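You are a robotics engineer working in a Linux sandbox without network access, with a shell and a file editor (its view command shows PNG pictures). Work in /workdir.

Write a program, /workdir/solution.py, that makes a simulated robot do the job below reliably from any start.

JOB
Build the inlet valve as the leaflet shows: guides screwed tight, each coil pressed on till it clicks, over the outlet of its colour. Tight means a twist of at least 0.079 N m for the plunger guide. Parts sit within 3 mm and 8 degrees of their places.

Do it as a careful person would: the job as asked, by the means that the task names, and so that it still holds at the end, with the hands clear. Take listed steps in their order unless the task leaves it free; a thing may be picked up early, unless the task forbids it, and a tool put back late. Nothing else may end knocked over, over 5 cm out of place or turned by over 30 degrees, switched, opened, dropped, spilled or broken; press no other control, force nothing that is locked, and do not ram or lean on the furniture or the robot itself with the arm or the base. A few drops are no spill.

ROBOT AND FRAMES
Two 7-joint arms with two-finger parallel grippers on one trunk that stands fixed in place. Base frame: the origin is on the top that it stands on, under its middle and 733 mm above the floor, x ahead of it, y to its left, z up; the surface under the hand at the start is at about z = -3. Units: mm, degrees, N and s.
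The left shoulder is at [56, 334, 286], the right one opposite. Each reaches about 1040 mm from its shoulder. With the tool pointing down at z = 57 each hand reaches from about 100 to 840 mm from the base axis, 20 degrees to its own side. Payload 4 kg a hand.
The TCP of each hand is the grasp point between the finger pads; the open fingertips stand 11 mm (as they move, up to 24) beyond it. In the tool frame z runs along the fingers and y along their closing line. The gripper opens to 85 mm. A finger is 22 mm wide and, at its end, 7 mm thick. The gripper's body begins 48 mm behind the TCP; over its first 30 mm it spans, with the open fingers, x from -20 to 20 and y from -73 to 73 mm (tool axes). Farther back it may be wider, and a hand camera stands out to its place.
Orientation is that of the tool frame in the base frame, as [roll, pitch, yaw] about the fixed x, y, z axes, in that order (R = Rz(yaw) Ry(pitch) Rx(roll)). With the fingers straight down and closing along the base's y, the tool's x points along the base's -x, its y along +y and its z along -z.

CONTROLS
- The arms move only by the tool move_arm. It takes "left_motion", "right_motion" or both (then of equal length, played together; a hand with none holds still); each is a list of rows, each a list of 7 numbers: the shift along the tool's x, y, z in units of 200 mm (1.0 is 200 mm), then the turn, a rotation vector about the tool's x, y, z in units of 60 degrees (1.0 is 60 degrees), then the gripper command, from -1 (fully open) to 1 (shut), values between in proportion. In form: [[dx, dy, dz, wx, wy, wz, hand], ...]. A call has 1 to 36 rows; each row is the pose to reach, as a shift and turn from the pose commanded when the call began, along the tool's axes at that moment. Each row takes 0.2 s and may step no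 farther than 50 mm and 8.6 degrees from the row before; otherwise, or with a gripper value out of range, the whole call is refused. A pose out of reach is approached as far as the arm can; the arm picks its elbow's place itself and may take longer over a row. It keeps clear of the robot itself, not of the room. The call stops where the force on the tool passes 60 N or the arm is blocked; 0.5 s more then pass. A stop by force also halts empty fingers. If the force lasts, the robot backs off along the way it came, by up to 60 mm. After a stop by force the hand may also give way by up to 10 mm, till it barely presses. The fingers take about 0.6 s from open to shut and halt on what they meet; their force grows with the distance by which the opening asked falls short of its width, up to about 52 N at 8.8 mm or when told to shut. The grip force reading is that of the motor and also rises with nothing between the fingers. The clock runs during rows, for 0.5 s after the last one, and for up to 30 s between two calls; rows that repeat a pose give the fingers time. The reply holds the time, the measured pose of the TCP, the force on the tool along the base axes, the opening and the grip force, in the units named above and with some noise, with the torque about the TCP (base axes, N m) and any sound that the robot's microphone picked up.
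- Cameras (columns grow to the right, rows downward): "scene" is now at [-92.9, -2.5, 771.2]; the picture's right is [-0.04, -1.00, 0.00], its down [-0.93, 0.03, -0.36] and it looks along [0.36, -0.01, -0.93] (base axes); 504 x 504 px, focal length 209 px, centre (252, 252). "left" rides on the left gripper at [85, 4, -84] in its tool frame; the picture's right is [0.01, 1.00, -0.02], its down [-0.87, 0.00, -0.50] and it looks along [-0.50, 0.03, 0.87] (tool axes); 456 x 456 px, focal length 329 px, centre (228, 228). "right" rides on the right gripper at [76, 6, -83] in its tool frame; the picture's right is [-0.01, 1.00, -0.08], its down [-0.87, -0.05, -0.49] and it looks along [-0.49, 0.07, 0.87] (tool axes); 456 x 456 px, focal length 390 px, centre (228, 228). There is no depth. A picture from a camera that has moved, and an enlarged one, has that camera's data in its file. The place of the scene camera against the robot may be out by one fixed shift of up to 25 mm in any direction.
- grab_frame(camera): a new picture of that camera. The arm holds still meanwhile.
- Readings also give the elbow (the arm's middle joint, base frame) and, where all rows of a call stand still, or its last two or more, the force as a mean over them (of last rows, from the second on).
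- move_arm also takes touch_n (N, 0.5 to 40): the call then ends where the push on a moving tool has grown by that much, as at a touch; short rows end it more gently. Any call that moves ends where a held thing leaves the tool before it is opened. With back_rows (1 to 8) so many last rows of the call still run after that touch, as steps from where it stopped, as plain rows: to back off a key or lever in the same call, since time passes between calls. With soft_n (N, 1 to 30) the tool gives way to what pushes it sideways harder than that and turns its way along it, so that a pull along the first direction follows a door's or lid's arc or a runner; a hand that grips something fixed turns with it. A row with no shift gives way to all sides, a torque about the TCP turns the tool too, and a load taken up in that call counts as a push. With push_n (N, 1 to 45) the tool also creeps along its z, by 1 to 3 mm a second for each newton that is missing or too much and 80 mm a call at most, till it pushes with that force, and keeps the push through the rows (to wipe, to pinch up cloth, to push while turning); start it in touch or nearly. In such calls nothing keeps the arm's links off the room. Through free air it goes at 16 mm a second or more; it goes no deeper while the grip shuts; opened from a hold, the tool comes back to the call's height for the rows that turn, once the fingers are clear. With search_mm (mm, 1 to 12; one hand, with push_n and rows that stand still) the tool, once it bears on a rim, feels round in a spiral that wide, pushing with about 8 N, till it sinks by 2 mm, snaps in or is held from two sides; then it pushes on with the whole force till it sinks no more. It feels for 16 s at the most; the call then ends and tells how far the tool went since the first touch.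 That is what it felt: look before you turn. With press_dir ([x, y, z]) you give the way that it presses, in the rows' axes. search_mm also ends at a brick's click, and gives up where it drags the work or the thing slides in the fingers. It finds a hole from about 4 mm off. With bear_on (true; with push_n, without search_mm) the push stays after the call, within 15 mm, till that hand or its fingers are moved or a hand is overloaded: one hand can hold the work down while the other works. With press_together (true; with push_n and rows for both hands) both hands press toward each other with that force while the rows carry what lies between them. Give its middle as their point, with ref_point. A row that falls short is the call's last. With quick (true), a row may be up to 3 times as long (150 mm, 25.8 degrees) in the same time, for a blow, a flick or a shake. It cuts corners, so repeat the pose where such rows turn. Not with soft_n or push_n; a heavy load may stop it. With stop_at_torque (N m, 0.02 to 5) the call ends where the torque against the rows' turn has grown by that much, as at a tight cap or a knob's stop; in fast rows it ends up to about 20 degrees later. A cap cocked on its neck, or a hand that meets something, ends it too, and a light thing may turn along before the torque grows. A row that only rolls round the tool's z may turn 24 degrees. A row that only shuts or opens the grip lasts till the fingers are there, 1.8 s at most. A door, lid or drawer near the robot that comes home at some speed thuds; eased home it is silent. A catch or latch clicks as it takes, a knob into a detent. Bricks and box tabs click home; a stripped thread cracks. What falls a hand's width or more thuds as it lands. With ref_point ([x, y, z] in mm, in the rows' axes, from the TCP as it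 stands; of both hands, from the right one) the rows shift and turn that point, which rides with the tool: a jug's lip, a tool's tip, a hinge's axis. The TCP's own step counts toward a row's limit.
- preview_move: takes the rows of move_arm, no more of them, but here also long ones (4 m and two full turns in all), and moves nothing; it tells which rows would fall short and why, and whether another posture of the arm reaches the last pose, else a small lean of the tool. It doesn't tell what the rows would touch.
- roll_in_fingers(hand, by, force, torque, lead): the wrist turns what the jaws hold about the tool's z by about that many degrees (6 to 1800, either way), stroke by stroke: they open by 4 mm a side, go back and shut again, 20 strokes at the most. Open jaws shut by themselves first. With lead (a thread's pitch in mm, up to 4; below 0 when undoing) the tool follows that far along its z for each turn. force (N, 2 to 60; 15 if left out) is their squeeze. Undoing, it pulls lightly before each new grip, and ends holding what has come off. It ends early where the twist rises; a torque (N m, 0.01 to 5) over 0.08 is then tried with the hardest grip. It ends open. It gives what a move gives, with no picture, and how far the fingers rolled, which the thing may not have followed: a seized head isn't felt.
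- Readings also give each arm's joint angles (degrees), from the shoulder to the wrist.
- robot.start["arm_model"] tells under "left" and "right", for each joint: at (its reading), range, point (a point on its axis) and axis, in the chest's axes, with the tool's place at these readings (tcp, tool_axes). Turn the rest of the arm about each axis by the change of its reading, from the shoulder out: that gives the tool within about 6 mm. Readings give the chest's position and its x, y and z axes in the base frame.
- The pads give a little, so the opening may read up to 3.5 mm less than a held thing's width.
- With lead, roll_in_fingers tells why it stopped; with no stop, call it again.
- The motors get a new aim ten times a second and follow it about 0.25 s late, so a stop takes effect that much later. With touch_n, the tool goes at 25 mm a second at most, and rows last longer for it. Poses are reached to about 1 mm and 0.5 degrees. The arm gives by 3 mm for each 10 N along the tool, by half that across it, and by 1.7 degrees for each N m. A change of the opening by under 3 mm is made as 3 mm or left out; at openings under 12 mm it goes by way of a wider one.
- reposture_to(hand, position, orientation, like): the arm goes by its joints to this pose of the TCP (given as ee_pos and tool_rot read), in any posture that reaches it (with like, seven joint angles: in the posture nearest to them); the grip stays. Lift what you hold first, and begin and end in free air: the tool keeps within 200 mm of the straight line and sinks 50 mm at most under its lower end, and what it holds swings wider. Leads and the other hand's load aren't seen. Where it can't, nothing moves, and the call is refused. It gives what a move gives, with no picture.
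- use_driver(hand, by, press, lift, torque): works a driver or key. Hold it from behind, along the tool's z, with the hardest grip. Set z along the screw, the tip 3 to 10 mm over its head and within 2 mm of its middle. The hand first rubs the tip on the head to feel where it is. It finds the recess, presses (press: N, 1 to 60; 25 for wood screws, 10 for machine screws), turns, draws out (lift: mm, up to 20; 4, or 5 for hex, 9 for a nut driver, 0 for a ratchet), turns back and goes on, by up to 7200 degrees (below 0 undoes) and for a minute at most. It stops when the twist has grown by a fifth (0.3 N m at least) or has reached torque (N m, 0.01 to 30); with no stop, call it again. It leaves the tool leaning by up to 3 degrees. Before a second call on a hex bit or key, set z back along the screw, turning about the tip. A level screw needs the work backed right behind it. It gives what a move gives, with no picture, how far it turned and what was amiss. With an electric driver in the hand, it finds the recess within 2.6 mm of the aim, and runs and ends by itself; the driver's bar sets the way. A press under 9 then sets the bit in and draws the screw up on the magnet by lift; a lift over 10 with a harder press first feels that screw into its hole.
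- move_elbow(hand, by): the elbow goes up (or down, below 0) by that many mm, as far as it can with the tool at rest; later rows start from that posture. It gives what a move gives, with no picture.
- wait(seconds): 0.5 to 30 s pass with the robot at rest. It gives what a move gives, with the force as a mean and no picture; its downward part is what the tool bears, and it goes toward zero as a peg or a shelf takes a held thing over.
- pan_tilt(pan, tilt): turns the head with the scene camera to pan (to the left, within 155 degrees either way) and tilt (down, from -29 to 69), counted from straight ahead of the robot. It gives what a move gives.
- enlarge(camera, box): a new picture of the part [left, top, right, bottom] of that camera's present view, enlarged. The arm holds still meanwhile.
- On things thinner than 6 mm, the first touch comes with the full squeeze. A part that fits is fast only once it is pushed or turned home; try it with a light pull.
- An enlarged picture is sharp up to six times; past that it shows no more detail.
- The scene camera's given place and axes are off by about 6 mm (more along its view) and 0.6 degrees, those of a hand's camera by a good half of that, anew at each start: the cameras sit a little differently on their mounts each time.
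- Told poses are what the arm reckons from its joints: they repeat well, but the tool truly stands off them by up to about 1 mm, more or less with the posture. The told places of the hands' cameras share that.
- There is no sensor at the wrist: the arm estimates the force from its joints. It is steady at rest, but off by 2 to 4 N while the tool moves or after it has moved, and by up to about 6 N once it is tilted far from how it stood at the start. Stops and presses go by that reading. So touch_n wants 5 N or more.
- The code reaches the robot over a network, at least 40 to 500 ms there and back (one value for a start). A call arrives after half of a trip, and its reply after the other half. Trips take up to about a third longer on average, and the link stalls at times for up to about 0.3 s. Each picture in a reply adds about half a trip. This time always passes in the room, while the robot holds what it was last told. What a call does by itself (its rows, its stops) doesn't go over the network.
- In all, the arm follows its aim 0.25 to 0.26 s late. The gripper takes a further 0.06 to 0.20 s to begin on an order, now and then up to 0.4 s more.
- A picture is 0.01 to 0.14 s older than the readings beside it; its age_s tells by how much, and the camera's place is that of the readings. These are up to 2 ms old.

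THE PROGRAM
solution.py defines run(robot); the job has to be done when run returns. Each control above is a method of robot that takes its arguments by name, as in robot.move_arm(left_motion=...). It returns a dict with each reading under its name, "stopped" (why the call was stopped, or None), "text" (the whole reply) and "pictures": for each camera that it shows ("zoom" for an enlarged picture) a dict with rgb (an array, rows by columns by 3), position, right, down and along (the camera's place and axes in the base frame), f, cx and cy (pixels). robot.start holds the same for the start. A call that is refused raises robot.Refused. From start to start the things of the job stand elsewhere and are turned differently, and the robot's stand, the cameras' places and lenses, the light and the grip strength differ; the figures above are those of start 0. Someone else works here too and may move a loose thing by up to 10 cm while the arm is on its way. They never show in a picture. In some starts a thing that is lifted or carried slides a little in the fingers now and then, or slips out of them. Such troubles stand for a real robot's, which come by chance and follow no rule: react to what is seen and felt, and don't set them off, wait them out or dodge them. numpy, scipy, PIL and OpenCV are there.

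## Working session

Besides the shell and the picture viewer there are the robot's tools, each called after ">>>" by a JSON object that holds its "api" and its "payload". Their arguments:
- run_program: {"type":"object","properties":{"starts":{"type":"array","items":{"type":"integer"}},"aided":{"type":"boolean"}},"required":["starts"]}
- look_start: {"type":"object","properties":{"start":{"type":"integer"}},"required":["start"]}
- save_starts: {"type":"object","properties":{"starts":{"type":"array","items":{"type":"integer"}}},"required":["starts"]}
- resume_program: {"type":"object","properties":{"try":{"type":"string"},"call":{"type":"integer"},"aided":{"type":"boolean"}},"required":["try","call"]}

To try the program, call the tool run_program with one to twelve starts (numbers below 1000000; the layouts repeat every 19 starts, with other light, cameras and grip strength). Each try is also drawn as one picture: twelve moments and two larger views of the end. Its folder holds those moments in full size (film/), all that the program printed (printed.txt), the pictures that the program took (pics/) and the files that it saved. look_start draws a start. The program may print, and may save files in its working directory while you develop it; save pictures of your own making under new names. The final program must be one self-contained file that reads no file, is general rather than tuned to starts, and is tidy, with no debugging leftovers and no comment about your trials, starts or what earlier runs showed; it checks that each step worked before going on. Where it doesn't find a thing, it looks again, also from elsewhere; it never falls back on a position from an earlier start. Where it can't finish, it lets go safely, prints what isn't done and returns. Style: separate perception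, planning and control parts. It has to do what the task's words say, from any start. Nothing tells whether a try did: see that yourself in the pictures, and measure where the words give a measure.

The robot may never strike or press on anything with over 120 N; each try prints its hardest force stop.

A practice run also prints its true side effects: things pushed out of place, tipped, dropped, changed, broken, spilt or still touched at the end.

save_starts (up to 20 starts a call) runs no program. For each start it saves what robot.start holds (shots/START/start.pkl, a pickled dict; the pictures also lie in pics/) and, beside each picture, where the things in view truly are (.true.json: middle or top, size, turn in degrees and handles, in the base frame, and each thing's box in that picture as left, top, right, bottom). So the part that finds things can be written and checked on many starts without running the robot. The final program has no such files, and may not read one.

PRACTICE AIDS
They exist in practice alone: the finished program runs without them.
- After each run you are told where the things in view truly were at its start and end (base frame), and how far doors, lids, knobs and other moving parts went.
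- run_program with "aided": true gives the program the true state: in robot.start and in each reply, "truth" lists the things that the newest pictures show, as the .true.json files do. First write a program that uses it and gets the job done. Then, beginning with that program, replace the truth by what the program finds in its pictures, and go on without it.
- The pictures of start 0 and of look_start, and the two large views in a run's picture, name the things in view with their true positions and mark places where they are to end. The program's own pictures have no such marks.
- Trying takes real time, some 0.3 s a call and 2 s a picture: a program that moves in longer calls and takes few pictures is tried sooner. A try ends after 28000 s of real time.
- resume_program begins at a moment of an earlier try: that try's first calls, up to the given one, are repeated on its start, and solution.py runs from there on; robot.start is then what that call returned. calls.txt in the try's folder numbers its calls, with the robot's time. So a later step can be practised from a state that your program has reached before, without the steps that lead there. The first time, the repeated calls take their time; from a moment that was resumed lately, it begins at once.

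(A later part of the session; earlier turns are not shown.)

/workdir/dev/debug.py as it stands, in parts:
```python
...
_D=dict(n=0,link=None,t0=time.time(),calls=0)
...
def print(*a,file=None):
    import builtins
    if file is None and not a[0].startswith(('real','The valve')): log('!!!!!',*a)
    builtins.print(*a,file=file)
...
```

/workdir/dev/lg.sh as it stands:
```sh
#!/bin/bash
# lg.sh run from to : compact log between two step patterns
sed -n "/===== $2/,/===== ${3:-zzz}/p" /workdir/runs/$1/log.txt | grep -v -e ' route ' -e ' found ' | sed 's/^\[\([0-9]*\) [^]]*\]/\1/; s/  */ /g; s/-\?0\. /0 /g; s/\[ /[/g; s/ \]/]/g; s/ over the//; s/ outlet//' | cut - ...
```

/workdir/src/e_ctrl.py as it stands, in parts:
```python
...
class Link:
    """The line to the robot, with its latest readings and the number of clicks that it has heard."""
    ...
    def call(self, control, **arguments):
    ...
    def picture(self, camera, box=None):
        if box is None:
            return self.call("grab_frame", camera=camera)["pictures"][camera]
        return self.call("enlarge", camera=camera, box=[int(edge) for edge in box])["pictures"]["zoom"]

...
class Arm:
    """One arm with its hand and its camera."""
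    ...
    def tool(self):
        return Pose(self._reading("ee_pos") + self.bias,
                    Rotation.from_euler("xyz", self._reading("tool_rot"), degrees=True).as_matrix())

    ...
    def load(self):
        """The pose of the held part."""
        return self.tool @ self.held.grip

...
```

```bash
cd /workdir; python3 dev/st.py 032 | cut -c1-200 | head -70; W=200 bash dev/lg.sh 032_start7 "sieve" | head -70
```

```text
## 032_start2
167 last diap 0.78 d [-0.9 1. 0. ] rot [-0.1 -0. -0. ] ERR [-0.8 1.5 -0.1] tilt 0/0 d031_last
181 move_arm l {'push_n': 8.0, 'search_mm': 2.5} [308.5, -78.4, 72.1] F [2.0, -0.1, 7.5] o 6.8 {'the left tool went since the first touch': [1.3, 0.1, 0.0
256 rest plun 0.41 d [-0.1 -0.1 -0. ] rot [-0.3 0.6 0. ] ERR [1.3 0.2 -0.1] tilt 0/2 d051_rest
259 rest plun 0.71 d [0.5 -0.4 -0. ] rot [-0.4 0.2 -0. ] ERR [1.9 -0.1 -0.1] tilt 0/3 d052_rest
327 move_arm l {'push_n': 8.0, 'search_mm': 2.5} [316.6, 20.0, 90.8] F [-5.0, -5.8, 9.7] o 14.4 {'the left tool went since the first touch': [-1.2, 0.7, -
343 last guid 0.70 d [0.2 0.1 -0. ] rot [0.1 0.1 -0. ] ERR [0.8 1.2 1. ] tilt 103/103 d067_last
## 032_start4
422 two guid 0.72 d [-0.3 0.1 2.2] rot [-0.2 0. 0. ] ERR [0.5 -1. 1.5] tilt 50/50 d076_two
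518 move_arm l {'push_n': 8.0, 'search_mm': 2.5} [268.6, 60.0, 97.3] F [-1.6, 4.0, 7.0] o 30.0 {'the left tool went since the first touch': [0.3, -0.4, -0
519 held coil 0.56 d [1.2 -0.3 -0. ] rot [-0.1 -0.2 -0. ] ERR [1.9 0.4 -1.3] tilt 2/1 d089_held
559 !!!!! coil over the green outlet: the coil did not click
560 move_arm l [274.9, 9.3, 156.6] F [1.2, -0.3, -0.7] o 17.7 stopped in row 3 (left hand): the held thing left the tool; the commanded pose is now the me
560 !!!!! coil over the green outlet: the left hand fell short: stopped in row 3 (left hand): the held thing left the tool; the commanded pose is now the 
595 !!!!! coil over the green outlet: the coil did not click
596 move_arm l [275.5, 10.2, 157.4] F [1.0, -0.2, -1.2] o 17.7 stopped in row 3 (left hand): the held thing left the tool; the commanded pose is now the m
596 !!!!! coil over the green outlet: the left hand fell short: stopped in row 3 (left hand): the held thing left the tool; the commanded pose is now the 
616 route right None
## 032_start5
364 held guid 0.71 d [-0.1 0.2 -0. ] rot [-0.1 0.1 -0. ] ERR [-1.1 0.1 1.5] tilt 0/0 d063_held
443 move_arm r [517.8, -57.0, 133.5] F [-1.0, -0.2, 1.0] o 20.0 stopped in row 4 (right hand): the held thing left the tool; the commanded pose is now the
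443 !!!!! coil over the red outlet: the coil slipped out of the fingers
578 move_arm l {'push_n': 8.0, 'search_mm': 2.5} [435.1, 49.1, 75.6] F [0.8, 0.7, 2.1] o 24.8 stopped in row 5 (left hand): it sank and bears again, or is
579 held siev 0.70 d [0.4 0.1 0. ] rot [0. 0.6 0. ] ERR [-1.3 0. 1.2] tilt 3/1 d098_held
## 032_start6
385 held guid 0.54 d [0.4 0.6 0. ] rot [-0. 0.4 -0.2] ERR [1.8 0.1 -1.1] tilt 70/70 d068_held
## 032_start7
113 held diap 0.42 d [-0.1 -0.9 0. ] rot [0. 0. -0.2] ERR [0.3 -0.2 0.2] tilt 1/0 d019_held
191 held plun 0.43 d [0.3 -0.6 0. ] rot [-0. 0. 0.] ERR [-0. -0. -0.5] tilt 2/0 d034_held
221 held plun 0.44 d [-0. 0. -0.] rot [-0. 0.2 -0. ] ERR [-0.4 -0.2 -0. ] tilt 1/0 d041_held
534 held siev 0.48 d [-2.4 -0. -0. ] rot [0. -1. 0.] ERR [-2.7 -0.6 3.9] tilt 1/1 d092_held
542 route right None
542 !!!!! sieve in the inlet: there is no free way for the right arm
543 route right None
543 route right None
543 route right None
543 route right None
543 route right None
543 route right None
543 route right None
543 route right None
543 !!!!! sieve in the inlet: there is no spot to put the part down
543 route right None
543 route right None
543 route right None
543 route right None
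543 route right None
543 route right None
543 route right None
543 route right None
543 !!!!! sieve in the inlet: there is no spot to put the part down
543 route right None
## 032_start8
163 last diap 0.05 d [-0.7 0.4 -0. ] rot [0. 0. 0.] ERR [13.5 40.1 -0.5] tilt 0/0 d029_last
163 !!!!! diaphragm over the green outlet: the diaphragm is no longer where it was seen
169 rest diap 0.04 d [-1.8 -5.2 -0. ] rot [0. 0. 0.] ERR [25.4 72.4 -0.5] tilt 0/0 d031_rest
292 rest guid 0.54 d [0.1 -0.9 -0. ] rot [0.3 0.1 -1.5] ERR [0.1 -1.3 -0.4] tilt 99/103 d064_rest
295 rest guid 0.41 d [-0.5 -0.4 0. ] rot [0.3 0.1 1.3] ERR [-0.5 -0.8 -0.4] tilt 99/103 d065_rest
298 rest guid 0.41 d [0. 0.1 -0. ] rot [0.6 0.2 -0.5] ERR [-0. -0.3 -0.4] tilt 99/102 d067_rest
rest diap 21 0.04/0.90 plun 20 0.41/0.76 guid 23 0.41/0.75 coil 21 0.67/0.75 siev 6 0.85/0.92
last diap 20 0.05/0.86 plun 19 0.63/0.78 guid 18 0.64/0.72 coil 21 0.62/0.73 siev 6 0.81/0.83
held diap 19 0.42/0.57 plun 28 0.43/0.60 guid 37 0.46/0.68 coil 21 0.53/0.61 siev 7 0.48/0.63
two diap 1 0.82/0.82 plun 5 0.69/0.75 guid 21 0.61/0.69 coil 1 0.71/0.71 siev 1 0.59/0.59
sock diap 20 0.63/0.74
seat diap 23 0.65/0.78 plun 27 0.64/0.73 guid 18 0.60/0.69 coil 18 0.59/0.69 siev 7 0.83/0.89
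515 ===== sieve in the inlet
515 go left [220 -232. 28.] tilt 0 yaw -180 cost 0.0/0.3 open 38.9 q [74 45 0 70 0 65 -74]
520 rest siev 0.90 d [0.1 0.1 0] rot [0 1.1 0] ERR [-0.1 0 -0.2] tilt 0/1 d090_rest
520 go left [219. -232. 28.] tilt 1 yaw 180 cost 0.0/0.1 open 38.9 q [73 46 0 69 -1 65 -73]
525 last siev 0.85 d [0.3 0 0] rot [0 0.6 0] ERR [0.1 -0.1 -0.2] tilt 0/2 d091_last
528 took left sieve o 24.1 gf 35.9 grip [-0.32 0.01 13.52]
530 go left [302. 19. 75.] tilt 0 yaw -161 cost 0.0/2.1 open 32.9 q [52 24 0 110 0 46 -71]
534 held siev 0.48 d [-2.4 0 0] rot [0 -1. 0.] ERR [-2.7 -0.6 3.9] tilt 1/1 d092_held
534 go right [237. -10 141.] tilt 45 yaw 20 cost 1.8/6.3 open 85.0 q [49 51 -73 141 89 94 17]
541 two siev 0.59 d [2.2 0.3 3.1] rot [0.3 -0.5 0] ERR [-0.6 -0.9 -0.8] tilt 1/1 d093_two
542 !!!!! sieve in the inlet: there is no free way for the right arm
543 go left [405. 45. 28.] tilt 0 yaw -180 cost 0.0/0.2 open 32.9 q [39 30 0 101 0 50 -40]
543 go left [405. 45. 28.] tilt 0 yaw -150 cost 0.0/0.2 open 32.9 q [39 30 0 101 0 50 -69]
543 go left [405. 90 28.] tilt 0 yaw -180 cost 0.0/0.2 open 32.9 q [35 27 0 106 0 47 -35]
543 go left [405. 90 28.] tilt 0 yaw -150 cost 0.0/0.2 open 32.9 q [35 27 0 106 0 48 -65]
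543 go left [360 -135. 28.] tilt 0 yaw 150 cost 0.0/0.2 open 32.9 q [57 42 0 77 0 61 -27]
543 go left [360 -135. 28.] tilt 0 yaw -150 cost 0.0/0.2 open 32.9 q [57 42 0 77 0 61 -87]
543 go left [360 -135. 28.] tilt 0 yaw -180 cost 0.0/0.2 open 32.9 q [57 42 0 77 0 61 -57]
543 go left [405. 90 28.] tilt 0 yaw -120 cost 0.0/0.2 open 32.9 q [34 27 0 106 0 48 -95]
543 !!!!! sieve in the inlet: there is no spot to put the part down
543 go left [405. 45. 28.] tilt 0 yaw -180 cost 0.0/0.2 open 32.9 q [39 30 0 101 0 50 -40]
543 go left [405. 45. 28.] tilt 0 yaw -150 cost 0.0/0.2 open 32.9 q [39 30 0 101 0 50 -69]
543 go left [405. 90 28.] tilt 0 yaw -180 cost 0.0/0.2 open 32.9 q [35 27 0 106 0 47 -35]
543 go left [405. 90 28.] tilt 0 yaw -150 cost 0.0/0.2 open 32.9 q [35 27 0 106 0 48 -65]
543 go left [360 -135. 28.] tilt 0 yaw 150 cost 0.0/0.2 open 32.9 q [57 42 0 77 0 61 -27]
543 go left [360 -135. 28.] tilt 0 yaw -150 cost 0.0/0.2 open 32.9 q [57 42 0 77 0 61 -87]
543 go left [360 -135. 28.] tilt 0 yaw -180 cost 0.0/0.2 open 32.9 q [57 42 0 77 0 61 -57]
543 go left [405. 90 28.] tilt 0 yaw -120 cost 0.0/0.2 open 32.9 q [34 27 0 106 0 48 -95]
543 !!!!! sieve in the inlet: there is no spot to put the part down
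543 go left [405. 45. 28.] tilt 0 yaw -180 cost 0.0/0.2 open 32.9 q [39 30 0 101 0 50 -40]
543 go left [405. 45. 28.] tilt 0 yaw -150 cost 0.0/0.2 open 32.9 q [39 30 0 101 0 50 -69]
543 go left [405. 90 28.] tilt 0 yaw -180 cost 0.0/0.2 open 32.9 q [35 27 0 106 0 47 -35]
543 go left [405. 90 28.] tilt 0 yaw -150 cost 0.0/0.2 open 32.9 q [35 27 0 106 0 48 -65]
543 go left [360 -135. 28.] tilt 0 yaw 150 cost 0.0/0.2 open 32.9 q [57 42 0 77 0 61 -27]
543 go left [360 -135. 28.] tilt 0 yaw -150 cost 0.0/0.2 open 32.9 q [57 42 0 77 0 61 -87]
543 go left [360 -135. 28.] tilt 0 yaw -180 cost 0.0/0.2 open 32.9 q [57 42 0 77 0 61 -57]
543 go left [405. 90 28.] tilt 0 yaw -120 cost 0.0/0.2 open 32.9 q [34 27 0 106 0 48 -95]
543 !!!!! sieve in the inlet: there is no spot to put the part down
543 go left [405. 45. 28.] tilt 0 yaw -180 cost 0.0/0.2 open 32.9 q [39 30 0 101 0 50 -40]
543 go left [405. 45. 28.] tilt 0 yaw -150 cost 0.0/0.2 open 32.9 q [39 30 0 101 0 50 -69]
543 go left [405. 90 28.] tilt 0 yaw -180 cost 0.0/0.2 open 32.9 q [35 27 0 106 0 47 -35]
543 go left [405. 90 28.] tilt 0 yaw -150 cost 0.0/0.2 open 32.9 q [35 27 0 106 0 48 -65]
543 go left [360 -135. 28.] tilt 0 yaw 150 cost 0.0/0.2 open 32.9 q [57 42 0 77 0 61 -27]
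543 go left [360 -135. 28.] tilt 0 yaw -150 cost 0.0/0.2 open 32.9 q [57 42 0 77 0 61 -87]
543 go left [360 -135. 28.] tilt 0 yaw -180 cost 0.0/0.2 open 32.9 q [57 42 0 77 0 61 -57]
543 go left [405. 90 28.] tilt 0 yaw -120 cost 0.0/0.2 open 32.9 q [34 27 0 106 0 48 -95]
543 !!!!! sieve in the inlet: there is no spot to put the part down
543 go left [405. 45. 28.] tilt 0 yaw -180 cost 0.0/0.2 open 32.9 q [39 30 0 101 0 50 -40]
543 go left [405. 45. 28.] tilt 0 yaw -150 cost 0.0/0.2 open 32.9 q [39 30 0 101 0 50 -69]
543 go left [405. 90 28.] tilt 0 yaw -180 cost 0.0/0.2 open 32.9 q [35 27 0 106 0 47 -35]
543 go left [405. 90 28.] tilt 0 yaw -150 cost 0.0/0.2 open 32.9 q [35 27 0 106 0 48 -65]
543 go left [360 -135. 28.] tilt 0 yaw 150 cost 0.0/0.2 open 32.9 q [57 42 0 77 0 61 -27]
543 go left [360 -135. 28.] tilt 0 yaw -150 cost 0.0/0.2 open 32.9 q [57 42 0 77 0 61 -87]
543 go left [360 -135. 28.] tilt 0 yaw -180 cost 0.0/0.2 open 32.9 q [57 42 0 77 0 61 -57]
543 go left [405. 90 28.] tilt 0 yaw -120 cost 0.0/0.2 open 32.9 q [34 27 0 106 0 48 -95]
543 !!!!! sieve in the inlet: there is no spot to put the part down
543 go left [405. 45. 28.] tilt 0 yaw -180 cost 0.0/0.2 open 32.9 q [39 30 0 101 0 50 -40]
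543 go left [405. 45. 28.] tilt 0 yaw -150 cost 0.0/0.2 open 32.9 q [39 30 0 101 0 50 -69]
543 go left [405. 90 28.] tilt 0 yaw -180 cost 0.0/0.2 open 32.9 q [35 27 0 106 0 47 -35]
543 go left [405. 90 28.] tilt 0 yaw -150 cost 0.0/0.2 open 32.9 q [35 27 0 106 0 48 -65]
543 go left [360 -135. 28.] tilt 0 yaw 150 cost 0.0/0.2 open 32.9 q [57 42 0 77 0 61 -27]
543 go left [360 -135. 28.] tilt 0 yaw -150 cost 0.0/0.2 open 32.9 q [57 42 0 77 0 61 -87]
543 go left [360 -135. 28.] tilt 0 yaw -180 cost 0.0/0.2 open 32.9 q [57 42 0 77 0 61 -57]
543 go left [405. 90 28.] tilt 0 yaw -120 cost 0.0/0.2 open 32.9 q [34 27 0 106 0 48 -95]
543 !!!!! sieve in the inlet: there is no spot to put the part down
543 go left [405. 45. 28.] tilt 0 yaw -180 cost 0.0/0.2 open 32.9 q [39 30 0 101 0 50 -40]
543 go left [405. 45. 28.] tilt 0 yaw -150 cost 0.0/0.2 open 32.9 q [39 30 0 101 0 50 -69]
543 go left [405. 90 28.] tilt 0 yaw -180 cost 0.0/0.2 open 32.9 q [35 27 0 106 0 47 -35]
543 go left [405. 90 28.] tilt 0 yaw -150 cost 0.0/0.2 open 32.9 q [35 27 0 106 0 48 -65]
543 go left [360 -135. 28.] tilt 0 yaw 150 cost 0.0/0.2 open 32.9 q [57 42 0 77 0 61 -27]
```

```bash
cd /workdir; cat dev/debug.py; cat dev/mock.py
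```

```text
import pickle,time,traceback,sys
np.set_printoptions(suppress=True,precision=2,linewidth=200)
_D=dict(n=0,link=None,t0=time.time(),calls=0)
_LOG=open('log.txt','w',buffering=1)
def log(*a):
    print('[%d %.0fs/%.0f]'%(_D['calls'],_D['link'].readings['time_s'] if _D['link'] else 0,time.time()-_D['t0']),*a,file=_LOG)
def _draw(view,items,k=1,sp=3):
    im=cv2.resize((255*(np.clip(view.rgb,0,255)/255)**.8).astype(np.uint8),None,fx=k,fy=k,interpolation=cv2.INTER_CUBIC if k>1 else cv2.INTER_AREA)[...,::-1].copy()
    for m,pose in items:
        _,px,_=view.outline(m,pose,max(0.8,sp/k/view.pixels_per_mm(pose.p)))
        for u,v in (px+.5)*k-.5: cv2.circle(im,(int(round(u*8)),int(round(v*8))),5,(0,255,0),-1,cv2.LINE_AA,3)
    return im
def _pk(v):
    return dict(rgb=cv2.imencode('.jpg',v.rgb.astype(np.uint8),[1,97,cv2.IMWRITE_JPEG_SAMPLING_FACTOR,cv2.IMWRITE_JPEG_SAMPLING_FACTOR_444])[1].ravel(),cam=(v.camera.p,v.camera.R),told=(v.told.p,v.told.R),f=v.f,centre=v.centre,
                cover=[(_name(m),p.p,p.R) for m,p in v.cover])
def _name(m):
    for k in KINDS:
        if m is k.model: return k.name
    for n in ('VALVE','BOARD','RACK','MAST','LEAFLET_BULK','MANIFOLD'):
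        if m is globals()[n]: return n
    if len(m.shapes) in (9,13) and isinstance(m.shapes[0],Box) and m.shapes[0].low[0]==-11: return ('hand',round(2*m.shapes[0].low[1]),len(m.shapes)==13)
    return 'manifold' if m.shapes[0] is MANIFOLD.shapes[0] else 'other'
def _save(tag,views,items,**data):
    _D['n']+=1; name='d%03d_%s'%(_D['n'],tag)
    pickle.dump(dict(views=[_pk(v) for v in views],items=[(_name(m),p.p,p.R) for m,p in items],**data),open(name+'.pkl','wb')); return name
def _wrap(owner,name,after):
    f=globals()[name] if owner is None else getattr(owner,name)
    def g(*a,**k):
        r=f(*a,**k); after(r,*a,**k); return r
    if owner is None: globals()[name]=g
    else: setattr(owner,name,g)
def _diff(a,b,R=np.eye(3)): return 'd',R.T@(a.p-b.p),'rot',R.T@to_rotvec(a.R@b.R.T)
_call=Link.call
def _call2(self,control,**k):
    _D['link']=self; _D['calls']+=1
    if _D['calls']>1300: raise TimeoutError
    try: r=_call(self,control,**k)
    except Setback as e: log('REFUSED',e); raise
    if r.get('truth') and r.get('pictures'): _D['truth']=r['truth']
    side=k.get('hand') or ('left' if 'left_motion' in k else 'right')
    if control=='preview_move':
        if 'every row is in reach' not in r: log('preview',r['text'][:300].replace('\n',' | '))
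    elif control not in('grab_frame','enlarge'):
        ex={a:b for a,b in r.items() if not a.startswith(('left_','right_','chest','head ','head,','stopped','stops so')) and 'allow a turn' not in a and a not in('text','pictures','time_s','truth','arm_model')}
        st=r['stopped']; st='touch' if st and 'changed by as much' in st else st
        if st or ex or 'push_n' in k or _D.get('verbose'): log(' ',control,side[0],{a:b for a,b in k.items() if a in('push_n','search_mm')} or '',r.get(side+'_ee_pos'),'F',r.get(side+'_wrist_force'),'o',r.get(side+'_opening'),st or '',ex or '',list(r.get('pictures') or ''))
    return r
Link.call=_call2
_wrap(None,'find_near',lambda r,view,model,pose,reach:log('near %.2f'%r[1],*_diff(r[0],pose),_save('near',[view],[(model,r[0])])))
_wrap(Surveyor,'_touch_seat',lambda r,self,arm,valve:(log('touch level',r-SEAT_RIM,'was',valve.p[2]),pickle.dump(r,open('touch_%s.pkl'%arm.side,'wb'))))
_wrap(Surveyor,'_calibrate_hand',lambda r,self,arm:log('CAL',arm.side,arm.camera_error.p,to_rotvec(arm.camera_error.R),'valve',self.scene.valve.p,self.scene.valve.yaw,'bias',arm.bias))
_wrap(Surveyor,'calibrate',lambda r,self:log('colours',r,'scene error',self.scene_error.p,to_rotvec(self.scene_error.R),'rack',self.scene.rack.p,'leaflet',self.scene.leaflet.p))
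def _pp(p): return '%s%s%s(%d,%d)%.2f'%(p.kind.name[0],p.colour[0] if p.kind is COIL else '','/%d'%p.tilt if p.tilt else '',*p.middle[:2],p.score)
def _parts(r,self):
    _D['n']+=1; name='d%03d_find'%_D['n']; im=_draw(self.flat,[(p.kind.model,p.pose) for p in r]); im[~self.known]//=2; im[self.odd,2]=255; cv2.imwrite(name+'.jpg',im)
    s=self.scene; pickle.dump(dict(views=[_pk(self.view)],fix=[(a.p,a.R) for a in (s.valve,s.leaflet,s.rack)],fitted=[(k.kind.name,k.place) for k in s.fitted]),open(name+'.pkl','wb'))
    log('found',' '.join(_pp(p) for p in r),name)
_wrap(PartFinder,'parts',_parts)
def _truth(kind,pose,R=np.eye(3)):
    T=[t for t in _D.get('truth',[]) if t['name'].endswith(kind.name)]
    if not T: return ''
    def mid(t):
        c=np.array(t['centre'],float)
        if kind is COIL and t['tilt']<20: c[:2]-=2.75*turn(Z,t['yaw']+90)[:2,0]
        return c
    t=min(T,key=lambda t:norm(mid(t)-kind.middle(pose)))
    return 'ERR %s tilt %d/%.0f'%((R.T@(kind.middle(pose)-mid(t))).round(1),t['tilt'],angle_between(pose.axis,Z))
def _fit(tag,r,views,kind,pose,R=np.eye(3),**data):
    log('%s %s %.2f'%(tag,kind.name[:4],r[1]),'d',(R.T@(kind.middle(r[0])-kind.middle(pose))).round(1),'rot',(R.T@to_rotvec(r[0].R@pose.R.T)).round(1),_truth(kind,r[0],R),_save(tag,views,[(kind.model,r[0])],guess=(pose.p,pose.R),truth=_D.get('truth'),**data))
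_wrap(None,'refine_resting',lambda r,view,kind,pose,reach:_fit({5.0:'rest',1.5:'last',2.0:'seat',0.8:'sock'}[reach],r,[view],kind,pose))
_wrap(None,'refine_held',lambda r,view,kind,pose,tool,sq:_fit('held',r,[view],kind,pose,tool.R,tool=(tool.p,tool.R),squash=sq))
_wrap(None,'refine_by_two',lambda r,a,b,kind,pose:_fit('two',r,[a,b],kind,pose))
_wrap(Surveyor,'examine',lambda r,self,step,arm=None:log('examined',step.name,r))
_wrap(Builder,'_see_place',lambda r,self,arm,step:log('place',arm.tool.R.T@(r-self.scene.valve.to_world(step.place))))
_lg=Arm.let_go
def _lg2(self):
    if self.held and 'B' in _D: log('let go o',self.opening,'at',_D['B'].scene.valve.to_local(self.load.p))
    _lg(self)
Arm.let_go=_lg2
_wrap(Arm,'take',lambda r,self,part,width:log('took',self.side,part.kind.name,'o',self.opening,'gf',self._reading('grip_force'),'grip',self.held.grip.p-fingertip(width)*Z))
_go=Driver.go
def _go2(self,plan):
    o=plan.option; log('go',plan.arm.side,o.tool.p.round(),'tilt %.0f yaw %.0f'%(angle_between(o.tool.axis,-Z),wrap(o.tool.yaw+180)),'cost %.1f/%.1f'%(o.cost,plan.cost),'open',o.opening,'q',plan.joints.round().astype(int)); _go(self,plan)
    d=np.abs(plan.arm.joints-plan.joints).max()
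    if d>45: log('   posture differs',plan.arm.joints.round().astype(int))
Driver.go=_go2
_wrap(Planner,'route',lambda r,self,arm,goal:log('   route',arm.side,None if r is None else len(r)))
_do=Builder._do
def _do2(self,step):
    _D['B']=self; log('=====',step.name); return _do(self,step)
Builder._do=_do2
def print(*a,file=None):
    import builtins
    if file is None and not a[0].startswith(('real','The valve')): log('!!!!!',*a)
    builtins.print(*a,file=file)
_run=run
def run(robot):
    try: _run(robot)
    except TimeoutError: print('dev limit')
    except Exception: log(traceback.format_exc()); print('CRASH, see log')
    finally: log('END',traceback.format_exc() if sys.exc_info()[0] else ''); print('real %.0f s'%(time.time()-_D['t0']))
exec(open('/workdir/dev/env.py').read())
class Mock:
    class Refused(Exception): pass
    def __init__(s,m):
        s.start=fake_start(m); s.K={x:Kinematics(s.start,x) for x in SIDES}; s.q={}; s.o={x:85. for x in SIDES}; s.t=0; s.rep=0; s.grip={}
        for x in SIDES: s.q[x]=s.K[x].hanging(105*np.sign(s.K[x].base[1]),290,400)
        s.start.update(s.read())
    def read(s,stopped=None):
        r={'stopped':stopped}
        for x in SIDES:
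            T=s.K[x].tool(s.q[x]); r.update({x+'_ee_pos':T.p,x+'_tool_rot':Rotation.from_matrix(T.R).as_euler('xyz',degrees=True),x+'_joint angles':s.q[x],x+'_opening':s.o[x]})
        return r
    def move_arm(s,left_motion=None,right_motion=None,**k):
        x='left' if left_motion else 'right'; rows=left_motion or right_motion; T=s.K[x].tool(s.q[x]); s.t+=.5+.2*len(rows)
        for r in rows:
            P=T.nudged(np.array(r[:3])*200,np.array(r[3:6])*60); q,ok=s.K[x].follow(s.q[x][None],P.p,P.R)
            if not ok[0] or s.K[x].margin(q)[0]<0: print('      LIMIT',x,q.round()); break
            s.q[x]=q[0]
        s.o[x]=max((1-r[6])*42.5,s.grip.get(x,0)); return s.read()
    def grab_frame(s,camera): return {'pictures':{camera:dict(rgb=np.zeros((8,8,3)),right=X,down=Y,along=Z,position=Z,f=300,cx=4,cy=4)}}
    def preview_move(s,**k): return {'every row is in reach':1}
    def reposture_to(s,hand,like,**k): s.t+=1+np.abs(s.q[hand]-like).max()/20; s.rep+=1; s.q[hand]=np.array(like); return s.read()
def world(n):
    m=pickle.load(open(f'/workdir/data/m{n}.pkl','rb')); _,V,K,Lf=[Pose(*a) for a in pickle.load(open(f'/workdir/data/w{n}.pkl','rb'))]
    S=Scene(V,Lf); S.rack=K; lv=V.p[2]
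    for t in filter(tkind,m['truth']):
        k=tkind(t); c=tmid(t); col=t['name'].split()[0] if k is COIL else k.colours[0]
        S.loose.append(Part(k,col,k.resting(*c[:2],lv+4*(k is PLUNGER),t['yaw']+90*(k is COIL),103*(k is GUIDE)),103*(k is GUIDE),1))
    g=Surveyor.GRID+lv*Z; S.bare=g[(norm(g-V.p)<350)&(g[:,0]>100)]
    R=Mock(m); link=Link(R); arms=[Arm(link,x) for x in SIDES]
    return S,Planner(S,arms),arms,R
```

```bash
cd /workdir; sed -n '532,546p' runs/032_start7/calls.txt | cut -c1-330; grep -n "^\[53[0-9]\|^\[54[012]" runs/032_start7/log.txt | cut -c1-200; grep -n "CAL\|colours" runs/032_start7/log.txt | cut -c1-250
```

```text
532 1074.0 s move_arm
533 1075.2 s move_arm
534 1075.4 s enlarge
535 1080.5 s reposture_to
536 1083.9 s reposture_to
537 1087.2 s reposture_to
538 1087.5 s preview_move
539 1088.8 s move_arm
540 1090.2 s move_arm
541 1090.4 s enlarge
542 1092.5 s move_arm
543 1094.4 s move_arm
544 1125.5 s move_arm
545 1130.4 s reposture_to
546 1134.9 s reposture_to
270:[530 1072s/860] go left [302.  19.  75.] tilt 0 yaw -161 cost 0.0/2.1 open 32.9 q [ 52  24   0 110   0  46 -71]
271:[534 1075s/866] held siev 0.48 d [-2.4 -0.  -0. ] rot [ 0. -1.  0.] ERR [-2.7 -0.6  3.9] tilt 1/1 d092_held
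272:[534 1075s/866] go right [237. -10. 141.] tilt 45 yaw 20 cost 1.8/6.3 open 85.0 q [ 49  51 -73 141  89  94  17]
273:[534 1075s/866]    route right 3
274:[541 1090s/878] two siev 0.59 d [2.2 0.3 3.1] rot [ 0.3 -0.5 -0. ] ERR [-0.6 -0.9 -0.8] tilt 1/1 d093_two
275:[542 1092s/880]    route right None
276:[542 1092s/880] !!!!! sieve in the inlet: there is no free way for the right arm
20:[58 94s/66] CAL left [-2.12  0.71 -9.93] [-0.06 -0.15 -0.23] valve [246.8   29.82  -9.18] -11.304799661919825 bias [0. 0. 0.]
41:[94 163s/105] CAL right [ 5.96 -1.46  0.66] [-0.27  0.1  -0.13] valve [246.8   29.82  -9.18] -11.304799661919825 bias [ 0.24 -0.3  -0.  ]
43:[94 163s/137] colours ('red', 'blue', 'green') scene error [ 7.41 -9.49  0.76] [ 0.18 -0.45 -0.46] rack [292.94 260.34  -9.18] leaflet [466.44  64.81  -8.32]
```

```bash
cd /workdir; W=260 bash dev/lg.sh 032_start4 "coil" "sieve" | head -90
```

```text
446 ===== coil red
446 go right [453. -73. 32.] tilt 0 yaw -120 cost 1.5/1.7 open 44.8 q [33 32 0 96 0 52 27]
451 rest coil 0.69 d [0.2 0.2 0.1] rot [-1.1 0.6 4.1] ERR [-0.7 -0.7 0.5] tilt 0/1 d080_rest
451 go right [453. -72. 32.] tilt 1 yaw -116 cost 1.5/1.5 open 44.8 q [34 33 0 94 1 54 30]
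456 last coil 0.76 d [0.3 -0.1 0] rot [-0.4 0.1 0] ERR [-0.4 -0.9 0.5] tilt 0/2 d081_last
459 took right coil o 30.0 gf 33.2 grip [-0.68 0 10.09]
461 go right [262. 112. 93.] tilt 0 yaw 157 cost 0.0/0.8 open 38.8 q [65 31 0 90 0 59 -88]
465 held coil 0.61 d [1.5 0.3 0.1] rot [0 1.6 2.6] ERR [0.3 0.7 -0.8] tilt 1/2 d082_held
466 place [0 -0.19 0]
469 move_arm r [261.8, 112.2, 94.0] F [0.7, 0.8, 1.6] o 30.0 touch []
470 move_arm r {'push_n': 25.0} [261.9, 112.4, 93.7] F [-1.2, -5.4, 24.4] o 30.0 []
471 move_arm r {'push_n': 45.0} [261.5, 112.1, 80.8] F [-3.7, -11.2, 30.2] o 30.0 {'heard': 'snap'} []
471 let go o 30.0 at [0.41 51.72 49.27]
475 seat coil 0.73 d [-0.2 0.1 0.1] rot [-0.2 1.2 0.4] ERR [-0.1 -0.5 0.5] tilt 0/1 d083_seat
475 examined coil red 61.05921025212477
475 ===== coil blue
475 go left [350 -225. 32.] tilt 0 yaw -15 cost 0.0/1.0 open 44.8 q [62 51 0 57 0 72 133]
486 rest coil 0.70 d [0.1 -0.1 0] rot [-0.3 -1. 0.4] ERR [0.5 -1.2 0.5] tilt 0/1 d085_rest
486 go left [350 -226. 32.] tilt 1 yaw -15 cost 0.0/0.0 open 44.8 q [63 50 0 59 1 70 132]
491 last coil 0.73 d [-0.2 0.3 0] rot [0.5 0.4 0] ERR [0.3 -0.9 0.4] tilt 0/1 d086_last
494 took left coil o 30.0 gf 32.4 grip [-0.23 0.02 9.63]
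496 go left [268. 60 93.] tilt 0 yaw -173 cost 0.0/3.0 open 38.8 q [52 15 0 117 0 49 -59]
502 held coil 0.59 d [1.4 0.1 1.2] rot [-0.2 -0.8 0.1] ERR [1.1 0 -0.7] tilt 1/1 d087_held
502 go right [204. 79. 180.] tilt 45 yaw -20 cost 1.8/3.1 open 85.0 q [97 38 0 95 41 75 42]
509 two coil 0.71 d [-1. -0.2 -1.1] rot [0 0.3 0.1] ERR [0.2 -0.1 0.6] tilt 1/1 d088_two
514 place [0.38 -0.17 0]
517 move_arm l [268.6, 60.6, 97.6] F [2.1, -0.1, 1.2] o 30.0 touch []
518 move_arm l {'push_n': 8.0, 'search_mm': 2.5} [268.6, 60.0, 97.3] F [-1.6, 4.0, 7.0] o 30.0 {'the left tool went since the first touch': [0.3, -0.4, -0.1]} []
519 held coil 0.56 d [1.2 -0.3 0] rot [-0.1 -0.2 0] ERR [1.9 0.4 -1.3] tilt 2/1 d089_held
520 move_arm l {'push_n': 25.0} [268.7, 59.8, 96.9] F [-3.7, 6.3, 24.0] o 30.0 []
521 move_arm l {'push_n': 45.0} [269.3, 60.5, 85.1] F [-4.4, 10.9, 37.8] o 30.0 {'heard': 'snap'} []
521 let go o 30.0 at [1.52 0.13 51.63]
525 seat coil 0.68 d [0 0 0.] rot [-0.3 0.3 -0.7] ERR [-0.1 -0.2 0.4] tilt 0/0 d090_seat
525 examined coil blue 61.01418633915843
525 ===== coil green
525 go left [204. -315. 32.] tilt 0 yaw 135 cost 0.0/1.6 open 44.8 q [77 57 0 44 0 78 -32]
530 rest coil 0.72 d [-0.2 0.1 0] rot [0.1 0.2 -3.] ERR [-1.1 -0.6 0.4] tilt 0/0 d092_rest
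530 go left [204. -315. 32.] tilt 0 yaw 132 cost 0.0/1.1 open 44.8 q [77 57 0 44 0 79 -29]
535 last coil 0.74 d [0.4 -0.2 0] rot [0 0.1 -0.1] ERR [-0.7 -0.7 0.4] tilt 0/0 d093_last
538 took left coil o 30.0 gf 32.0 grip [-0.66 -0.33 10.73]
540 go left [276. 9. 94.] tilt 0 yaw -173 cost 0.0/2.0 open 38.8 q [56 20 0 109 0 51 -63]
544 held coil 0.57 d [0.1 -0.3 0] rot [0 0.4 0.4] ERR [0.7 0.3 0.1] tilt 0/1 d094_held
545 place [0.41 -0.06 0]
548 move_arm l [276.1, 8.9, 95.4] F [-0.1, 0.7, 1.4] o 30.0 touch []
549 move_arm l {'push_n': 25.0} [276.3, 8.7, 95.2] F [-3.3, 6.8, 24.6] o 30.0 []
550 move_arm l {'push_n': 45.0} [277.3, 8.9, 75.3] F [-0.7, 7.3, 24.7] o 29.6 []
550 let go o 29.6 at [1.58 -51.7 42.49]
553 go left [275. 9. 115.] tilt 0 yaw -172 cost 0.0/1.2 open 17.5 q [56 19 0 108 0 53 -64]
558 move_arm l [275.4, 8.2, 111.2] F [-0.5, -0.4, 0.7] o 18.1 touch []
559 !!!!! coil green: the coil did not click
560 move_arm l [274.9, 9.3, 156.6] F [1.2, -0.3, -0.7] o 17.7 stopped in row 3 (left hand): the held thing left the tool; the commanded pose is now the measured one []
560 !!!!! coil green: the left hand fell short: stopped in row 3 (left hand): the held thing left the tool; the commanded pose is now the measured one
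561 ===== coil green
561 go left [275. 9. 94.] tilt 0 yaw -172 cost 0.7/1.9 open 36.8 q [56 17 0 106 0 56 -64]
566 rest coil 0.74 d [-0.1 0.3 0] rot [-0.4 0.4 0] ERR [-0.4 -0.5 -0.6] tilt 0/1 d096_rest
566 go left [275. 9. 94.] tilt 1 yaw -172 cost 0.7/2.1 open 36.8 q [55 17 0 107 -1 56 -62]
571 last coil 0.69 d [-0.2 0.4 0] rot [0.3 0.6 0.3] ERR [-0.6 -0.1 -0.5] tilt 0/1 d097_last
574 took left coil o 30.0 gf 30.9 grip [0.16 -0.12 10.49]
576 go left [275. 9. 94.] tilt 0 yaw -173 cost 0.0/1.7 open 38.8 q [56 20 0 109 0 51 -63]
580 held coil 0.53 d [-0.3 -0.1 0] rot [0 0.1 0.1] ERR [-1.2 0.6 0.9] tilt 0/0 d098_held
581 place [0.2 -0.12 0]
584 move_arm l [274.8, 8.8, 94.7] F [0.4, 0.1, 1.4] o 30.0 touch []
585 move_arm l {'push_n': 25.0} [275.0, 8.6, 94.5] F [-3.9, 5.2, 26.2] o 30.0 []
586 move_arm l {'push_n': 45.0} [276.3, 8.9, 70.2] F [-0.2, 3.2, 20.7] o 29.6 []
586 let go o 29.6 at [1.43 -52.06 37.64]
589 go left [275. 9. 115.] tilt 0 yaw -172 cost 0.0/1.2 open 17.5 q [56 19 0 108 0 53 -64]
594 move_arm l [275.0, 8.5, 111.0] F [0.3, -0.6, 1.5] o 17.7 touch []
595 !!!!! coil green: the coil did not click
596 move_arm l [275.5, 10.2, 157.4] F [1.0, -0.2, -1.2] o 17.7 stopped in row 3 (left hand): the held thing left the tool; the commanded pose is now the measured one []
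596 !!!!! coil green: the left hand fell short: stopped in row 3 (left hand): the held thing left the tool; the commanded pose is now the measured one
597 ===== coil green
597 go left [275. 9. 94.] tilt 0 yaw -172 cost 0.7/1.9 open 36.8 q [56 17 0 106 0 56 -64]
602 rest coil 0.73 d [-0.1 0.4 0] rot [-0.2 0.3 -0.7] ERR [-0.4 -0.5 -0.6] tilt 0/0 d100_rest
602 go left [275. 9. 94.] tilt 0 yaw 157 cost 1.5/2.0 open 44.8 q [56 17 0 106 0 56 -32]
607 last coil 0.69 d [0.2 0.4 0] rot [-0.2 0.5 -0.7] ERR [-0.3 0 -0.5] tilt 0/1 d101_last
610 took left coil o 30.0 gf 32.0 grip [-0.01 -0.13 10.2]
612 go left [275. 9. 93.] tilt 0 yaw 157 cost 0.0/0.0 open 38.8 q [56 20 0 109 0 51 -34]
616 held coil 0.59 d [1.8 0.3 1.5] rot [-1. -2.9 1.6] ERR [0.6 0 -0.5] tilt 3/3 d102_held
616 go right [210 27. 180.] tilt 45 yaw -20 cost 1.8/3.3 open 85.0 q [71 40 -40 105 56 88 23]
617 place [0.23 -0.2 0]
620 move_arm l [273.2, 9.3, 96.2] F [-0.3, 0.2, 2.1] o 30.0 touch []
621 move_arm l {'push_n': 25.0} [273.2, 9.2, 95.8] F [-1.8, 6.0, 24.2] o 30.0 []
622 move_arm l {'push_n': 45.0} [273.2, 9.3, 89.6] F [-2.6, 8.6, 38.3] o 30.0 {'heard': 'snap'} []
622 let go o 30.0 at [1.42 -52.7 56.]
626 seat coil 0.68 d [0.1 0.1 0.1] rot [-0.2 1.1 0.7] ERR [-0.2 -0.6 0.5] tilt 0/1 d103_seat
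626 examined coil green 61.058407059689884
626 ===== sieve in the inlet
```

```bash
cd /workdir; cat dev/build.py; cat dev/p12.py | head -50; sed -n '550,561p' runs/032_start4/calls.txt
```

```text
"""build.py [final | extra files...]: concatenates src into solution.py"""
import sys
names=('a_head','b_shapes','b2_kit','c_core','c2_find','d_kin','d2_plan','e_ctrl','f_job')
s=''.join(open(f'/workdir/src/{n}.py').read() for n in names)
if sys.argv[1:]!=['final']:
    for f in ['debug']+sys.argv[1:]: s+='\n\n'+open(f'/workdir/dev/{f}.py').read()
compile(s,'solution.py','exec'); open('/workdir/solution.py','w').write(s); print(s.count('\n'),'lines')
import ast,builtins,re
core=''.join(open(f'/workdir/src/{n}.py').read() for n in names)
t=ast.parse(core); st=set(dir(builtins)); ld=set(); at=set(); df=set()
for n in ast.walk(t):
    if isinstance(n,ast.Name): (ld if isinstance(n.ctx,ast.Load) else st).add(n.id)
    elif isinstance(n,(ast.FunctionDef,ast.ClassDef)): st.add(n.name); df.add(n.name)
    elif isinstance(n,ast.arg): st.add(n.arg)
    elif isinstance(n,ast.alias): st.add(n.asname or n.name)
    elif isinstance(n,ast.Attribute): at.add(n.attr)
print('undefined',ld-st,'unused',st-ld-at-set(dir(builtins))-{'run','_','__init__','__post_init__','__matmul__'},'long',sum(len(l)>120 for l in core.split('\n')))
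import time
def run(robot):
    t0=time.time()
    L=DArm(robot,'left'); R=DArm(robot,'right')
    for A,y in ((L,1),(R,-1)):
        A.rel([0,0,max(0,390-A.pose().p[2])])
        A.rep(A.ik(Pose(np.array([80,y*660,380.]),turn(Z,-90*y)@DOWN)))
    print('park',time.time()-t0,R.last['time_s'])
    r=robot.grab_frame(camera='scene'); pic=r['pictures']['scene']; v=View(pic)
    px=v.project(np.array([[x,y,0] for x in (-170,720) for y in (-540,540)]))
    b=int(round(504*v.f/1100)); lo,hi=px.min(0),px.max(0); n=np.ceil((hi-lo)/b-0.2).astype(int); o=np.clip(np.rint((lo+hi-n*b)/2),0,504-n*b).astype(int)
    tiles=[[robot.enlarge(camera='scene',box=[int(o[0]+i*b),int(o[1]+j*b),int(o[0]+i*b+b),int(o[1]+j*b+b)]) for i in range(n[0])] for j in range(n[1])]
    m=dict(tiles[0][0]['pictures']['zoom']); m['rgb']=np.vstack([np.hstack([t['pictures']['zoom']['rgb'] for t in row]) for row in tiles])
    truth={}
    for t in [r]+sum(tiles,[]):
        for x in t.get('truth',[]): truth[(x['name'],*x['centre'])]=x
    m['truth']=list(truth.values()); m['base']=pic; m['reading']={k:x for k,x in r.items() if k!='pictures'}; m['arm_model']=robot.start['arm_model']
    print(n,b,len(m['truth']),time.time()-t0)
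    pickle.dump(m,open('mosaic.pkl','wb')); cv2.imwrite('mosaic.jpg',m['rgb'][...,::-1])
550 1124.8 s move_arm
551 1126.7 s move_arm
552 1128.5 s move_arm
553 1129.4 s move_arm
554 1129.6 s preview_move
555 1130.8 s move_arm
556 1132.1 s move_arm
557 1133.8 s move_arm
558 1136.1 s move_arm
559 1142.6 s move_arm
560 1143.8 s move_arm
561 1144.9 s move_arm
```

```bash
cd /workdir; cat > dev/p13.py <<'EOF'
def run(robot):
    link=Link(robot); 
    import pickle
    link.readings.setdefault('arm_model',pickle.load(open('/workdir/data/m99.pkl','rb'))['arm_model'])
    A=Arm(link,'left'); A.asked=17.5; _D['verbose']=1
    z0=A.tool.p[2]
    for i in range(9):
        T=A.tool
        r=link.call('move_arm',left_motion=[[0,0,k*0.6/200,0,0,0,1-2*A.asked/85] for k in (1,2,3,4,5,5,5)])
        print(i,r['left_ee_pos'],r['left_wrist_force'],r['left_opening'],r['left_grip_force'],r.get('heard'),r['stopped'])
        if i in (2,5): 
            cv2.imwrite('z%d.png'%i,link.picture('left')['rgb'][...,::-1])
        if r['stopped'] or r.get('heard'): break
EOF
python3 dev/build.py p13
```

```text
2251 lines
undefined {'refusal', 'setback'} unused set() long 10
```

>>> {"api": "resume_program", "payload": {"try": "032_start4", "call": 558, "aided": true}}

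```text
start 4: the program crashed; ended at 1139 s after 2 calls; force stops 0; side effects: iv coil2 is still touched; picture: runs/033_start4/film.png
truly, at the start (base frame, mm): inlet sieve middle [209.0, 184.0, 8.0], turned 140.0 degrees; plunger guide middle [364.0, 245.0, 10.0], turned -93.0 degrees; red valve coil middle [453.0, -69.0, 11.0], turned 4.0 degrees; plunger guide middle [316.0, 335.0, 10.0], turned 42.0 degrees; blue valve coil middle [347.0, -224.0, 11.0], turned 76.0 degrees; plunger guide middle [317.0, -118.0, 10.0], turned -114.0 degrees; green valve coil middle [207.0, -316.0, 11.0], turned -138.0 degrees; inlet valve leaflet middle [570.0, 102.0, 131.0], turned -81.0 degrees
truly, at the end (base frame, mm): inlet sieve middle [209.0, 184.0, 8.0], turned 140.0 degrees; plunger guide middle [268.0, 61.0, 64.0], turned 178.0 degrees; red valve coil middle [264.0, 113.0, 72.0], turned -82.0 degrees; plunger guide middle [261.0, 113.0, 64.0], turned -96.0 degrees; blue valve coil middle [271.0, 61.0, 72.0], turned -83.0 degrees; plunger guide middle [275.0, 10.0, 64.0], turned -156.0 degrees; green valve coil middle [278.0, 10.0, 74.0], turned -83.0 degrees; inlet valve leaflet middle [570.0, 102.0, 131.0], turned -81.0 degrees
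Traceback (most recent call last):
  File "solution.py", line 2248, in run
    print(i,r['left_ee_pos'],r['left_wrist_force'],r['left_opening'],r['left_grip_force'],r.get('heard'),r['stopped'])
    ~~~~~^^^^^^^^^^^^^^^^^^^^^^^^^^^^^^^^^^^^^^^^^^^^^^^^^^^^^^^^^^^^^^^^^^^^^^^^^^^^^^^^^^^^^^^^^^^^^^^^^^^^^^^^^^^^^
  File "solution.py", line 2229, in print
    if file is None and not a[0].startswith(('real','The valve')): log('!!!!!',*a)
                            ^^^^^^^^^^^^^^^
AttributeError: 'int' object has no attribute 'startswith'
```

```bash
cd /workdir; sed -i "s/not a\[0\].startswith/not str(a[0]).startswith/" dev/debug.py; python3 dev/build.py p13
```

```text
2251 lines
undefined {'setback', 'refusal'} unused set() long 10
```

>>> {"api": "resume_program", "payload": {"try": "032_start4", "call": 558, "aided": true}}

```text
start 4: the program ran to its end; ended at 1153 s after 10 calls; force stops 0; side effects: iv coil2 is still touched; picture: runs/034_start4/film.png
truly, at the start (base frame, mm): inlet sieve middle [209.0, 184.0, 8.0], turned 140.0 degrees; plunger guide middle [364.0, 245.0, 10.0], turned -93.0 degrees; red valve coil middle [453.0, -69.0, 11.0], turned 4.0 degrees; plunger guide middle [316.0, 335.0, 10.0], turned 42.0 degrees; blue valve coil middle [347.0, -224.0, 11.0], turned 76.0 degrees; plunger guide middle [317.0, -118.0, 10.0], turned -114.0 degrees; green valve coil middle [207.0, -316.0, 11.0], turned -138.0 degrees; inlet valve leaflet middle [570.0, 102.0, 131.0], turned -81.0 degrees
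truly, at the end (base frame, mm): inlet sieve middle [209.0, 184.0, 8.0], turned 140.0 degrees; plunger guide middle [268.0, 61.0, 64.0], turned 178.0 degrees; red valve coil middle [264.0, 113.0, 72.0], turned -82.0 degrees; plunger guide middle [261.0, 113.0, 64.0], turned -96.0 degrees; blue valve coil middle [271.0, 61.0, 72.0], turned -83.0 degrees; plunger guide middle [275.0, 10.0, 64.0], turned -156.0 degrees; green valve coil middle [278.0, 10.0, 72.0], turned -83.0 degrees; inlet valve leaflet middle [570.0, 102.0, 131.0], turned -81.0 degrees
0 [275.4, 8.1, 111.1] [-1.4, -0.5, 6.8] 18.1 0.1 None None
1 [275.4, 7.7, 111.0] [-2.5, 1.9, 13.8] 18.1 0.7 None None
2 [275.4, 7.7, 111.0] [-3.4, 2.1, 20.4] 18.4 1.8 None None
3 [275.3, 8.0, 111.0] [-4.0, 3.8, 28.8] 15.2 3.1 None None
4 [275.3, 7.9, 110.9] [-4.6, 5.5, 35.0] 15.6 4.4 None None
5 [275.4, 7.9, 110.9] [-5.5, 5.4, 41.3] 15.6 4.5 None None
6 [274.9, 8.0, 109.6] [-5.2, 8.4, 47.0] 16.3 6.3 snap None
```

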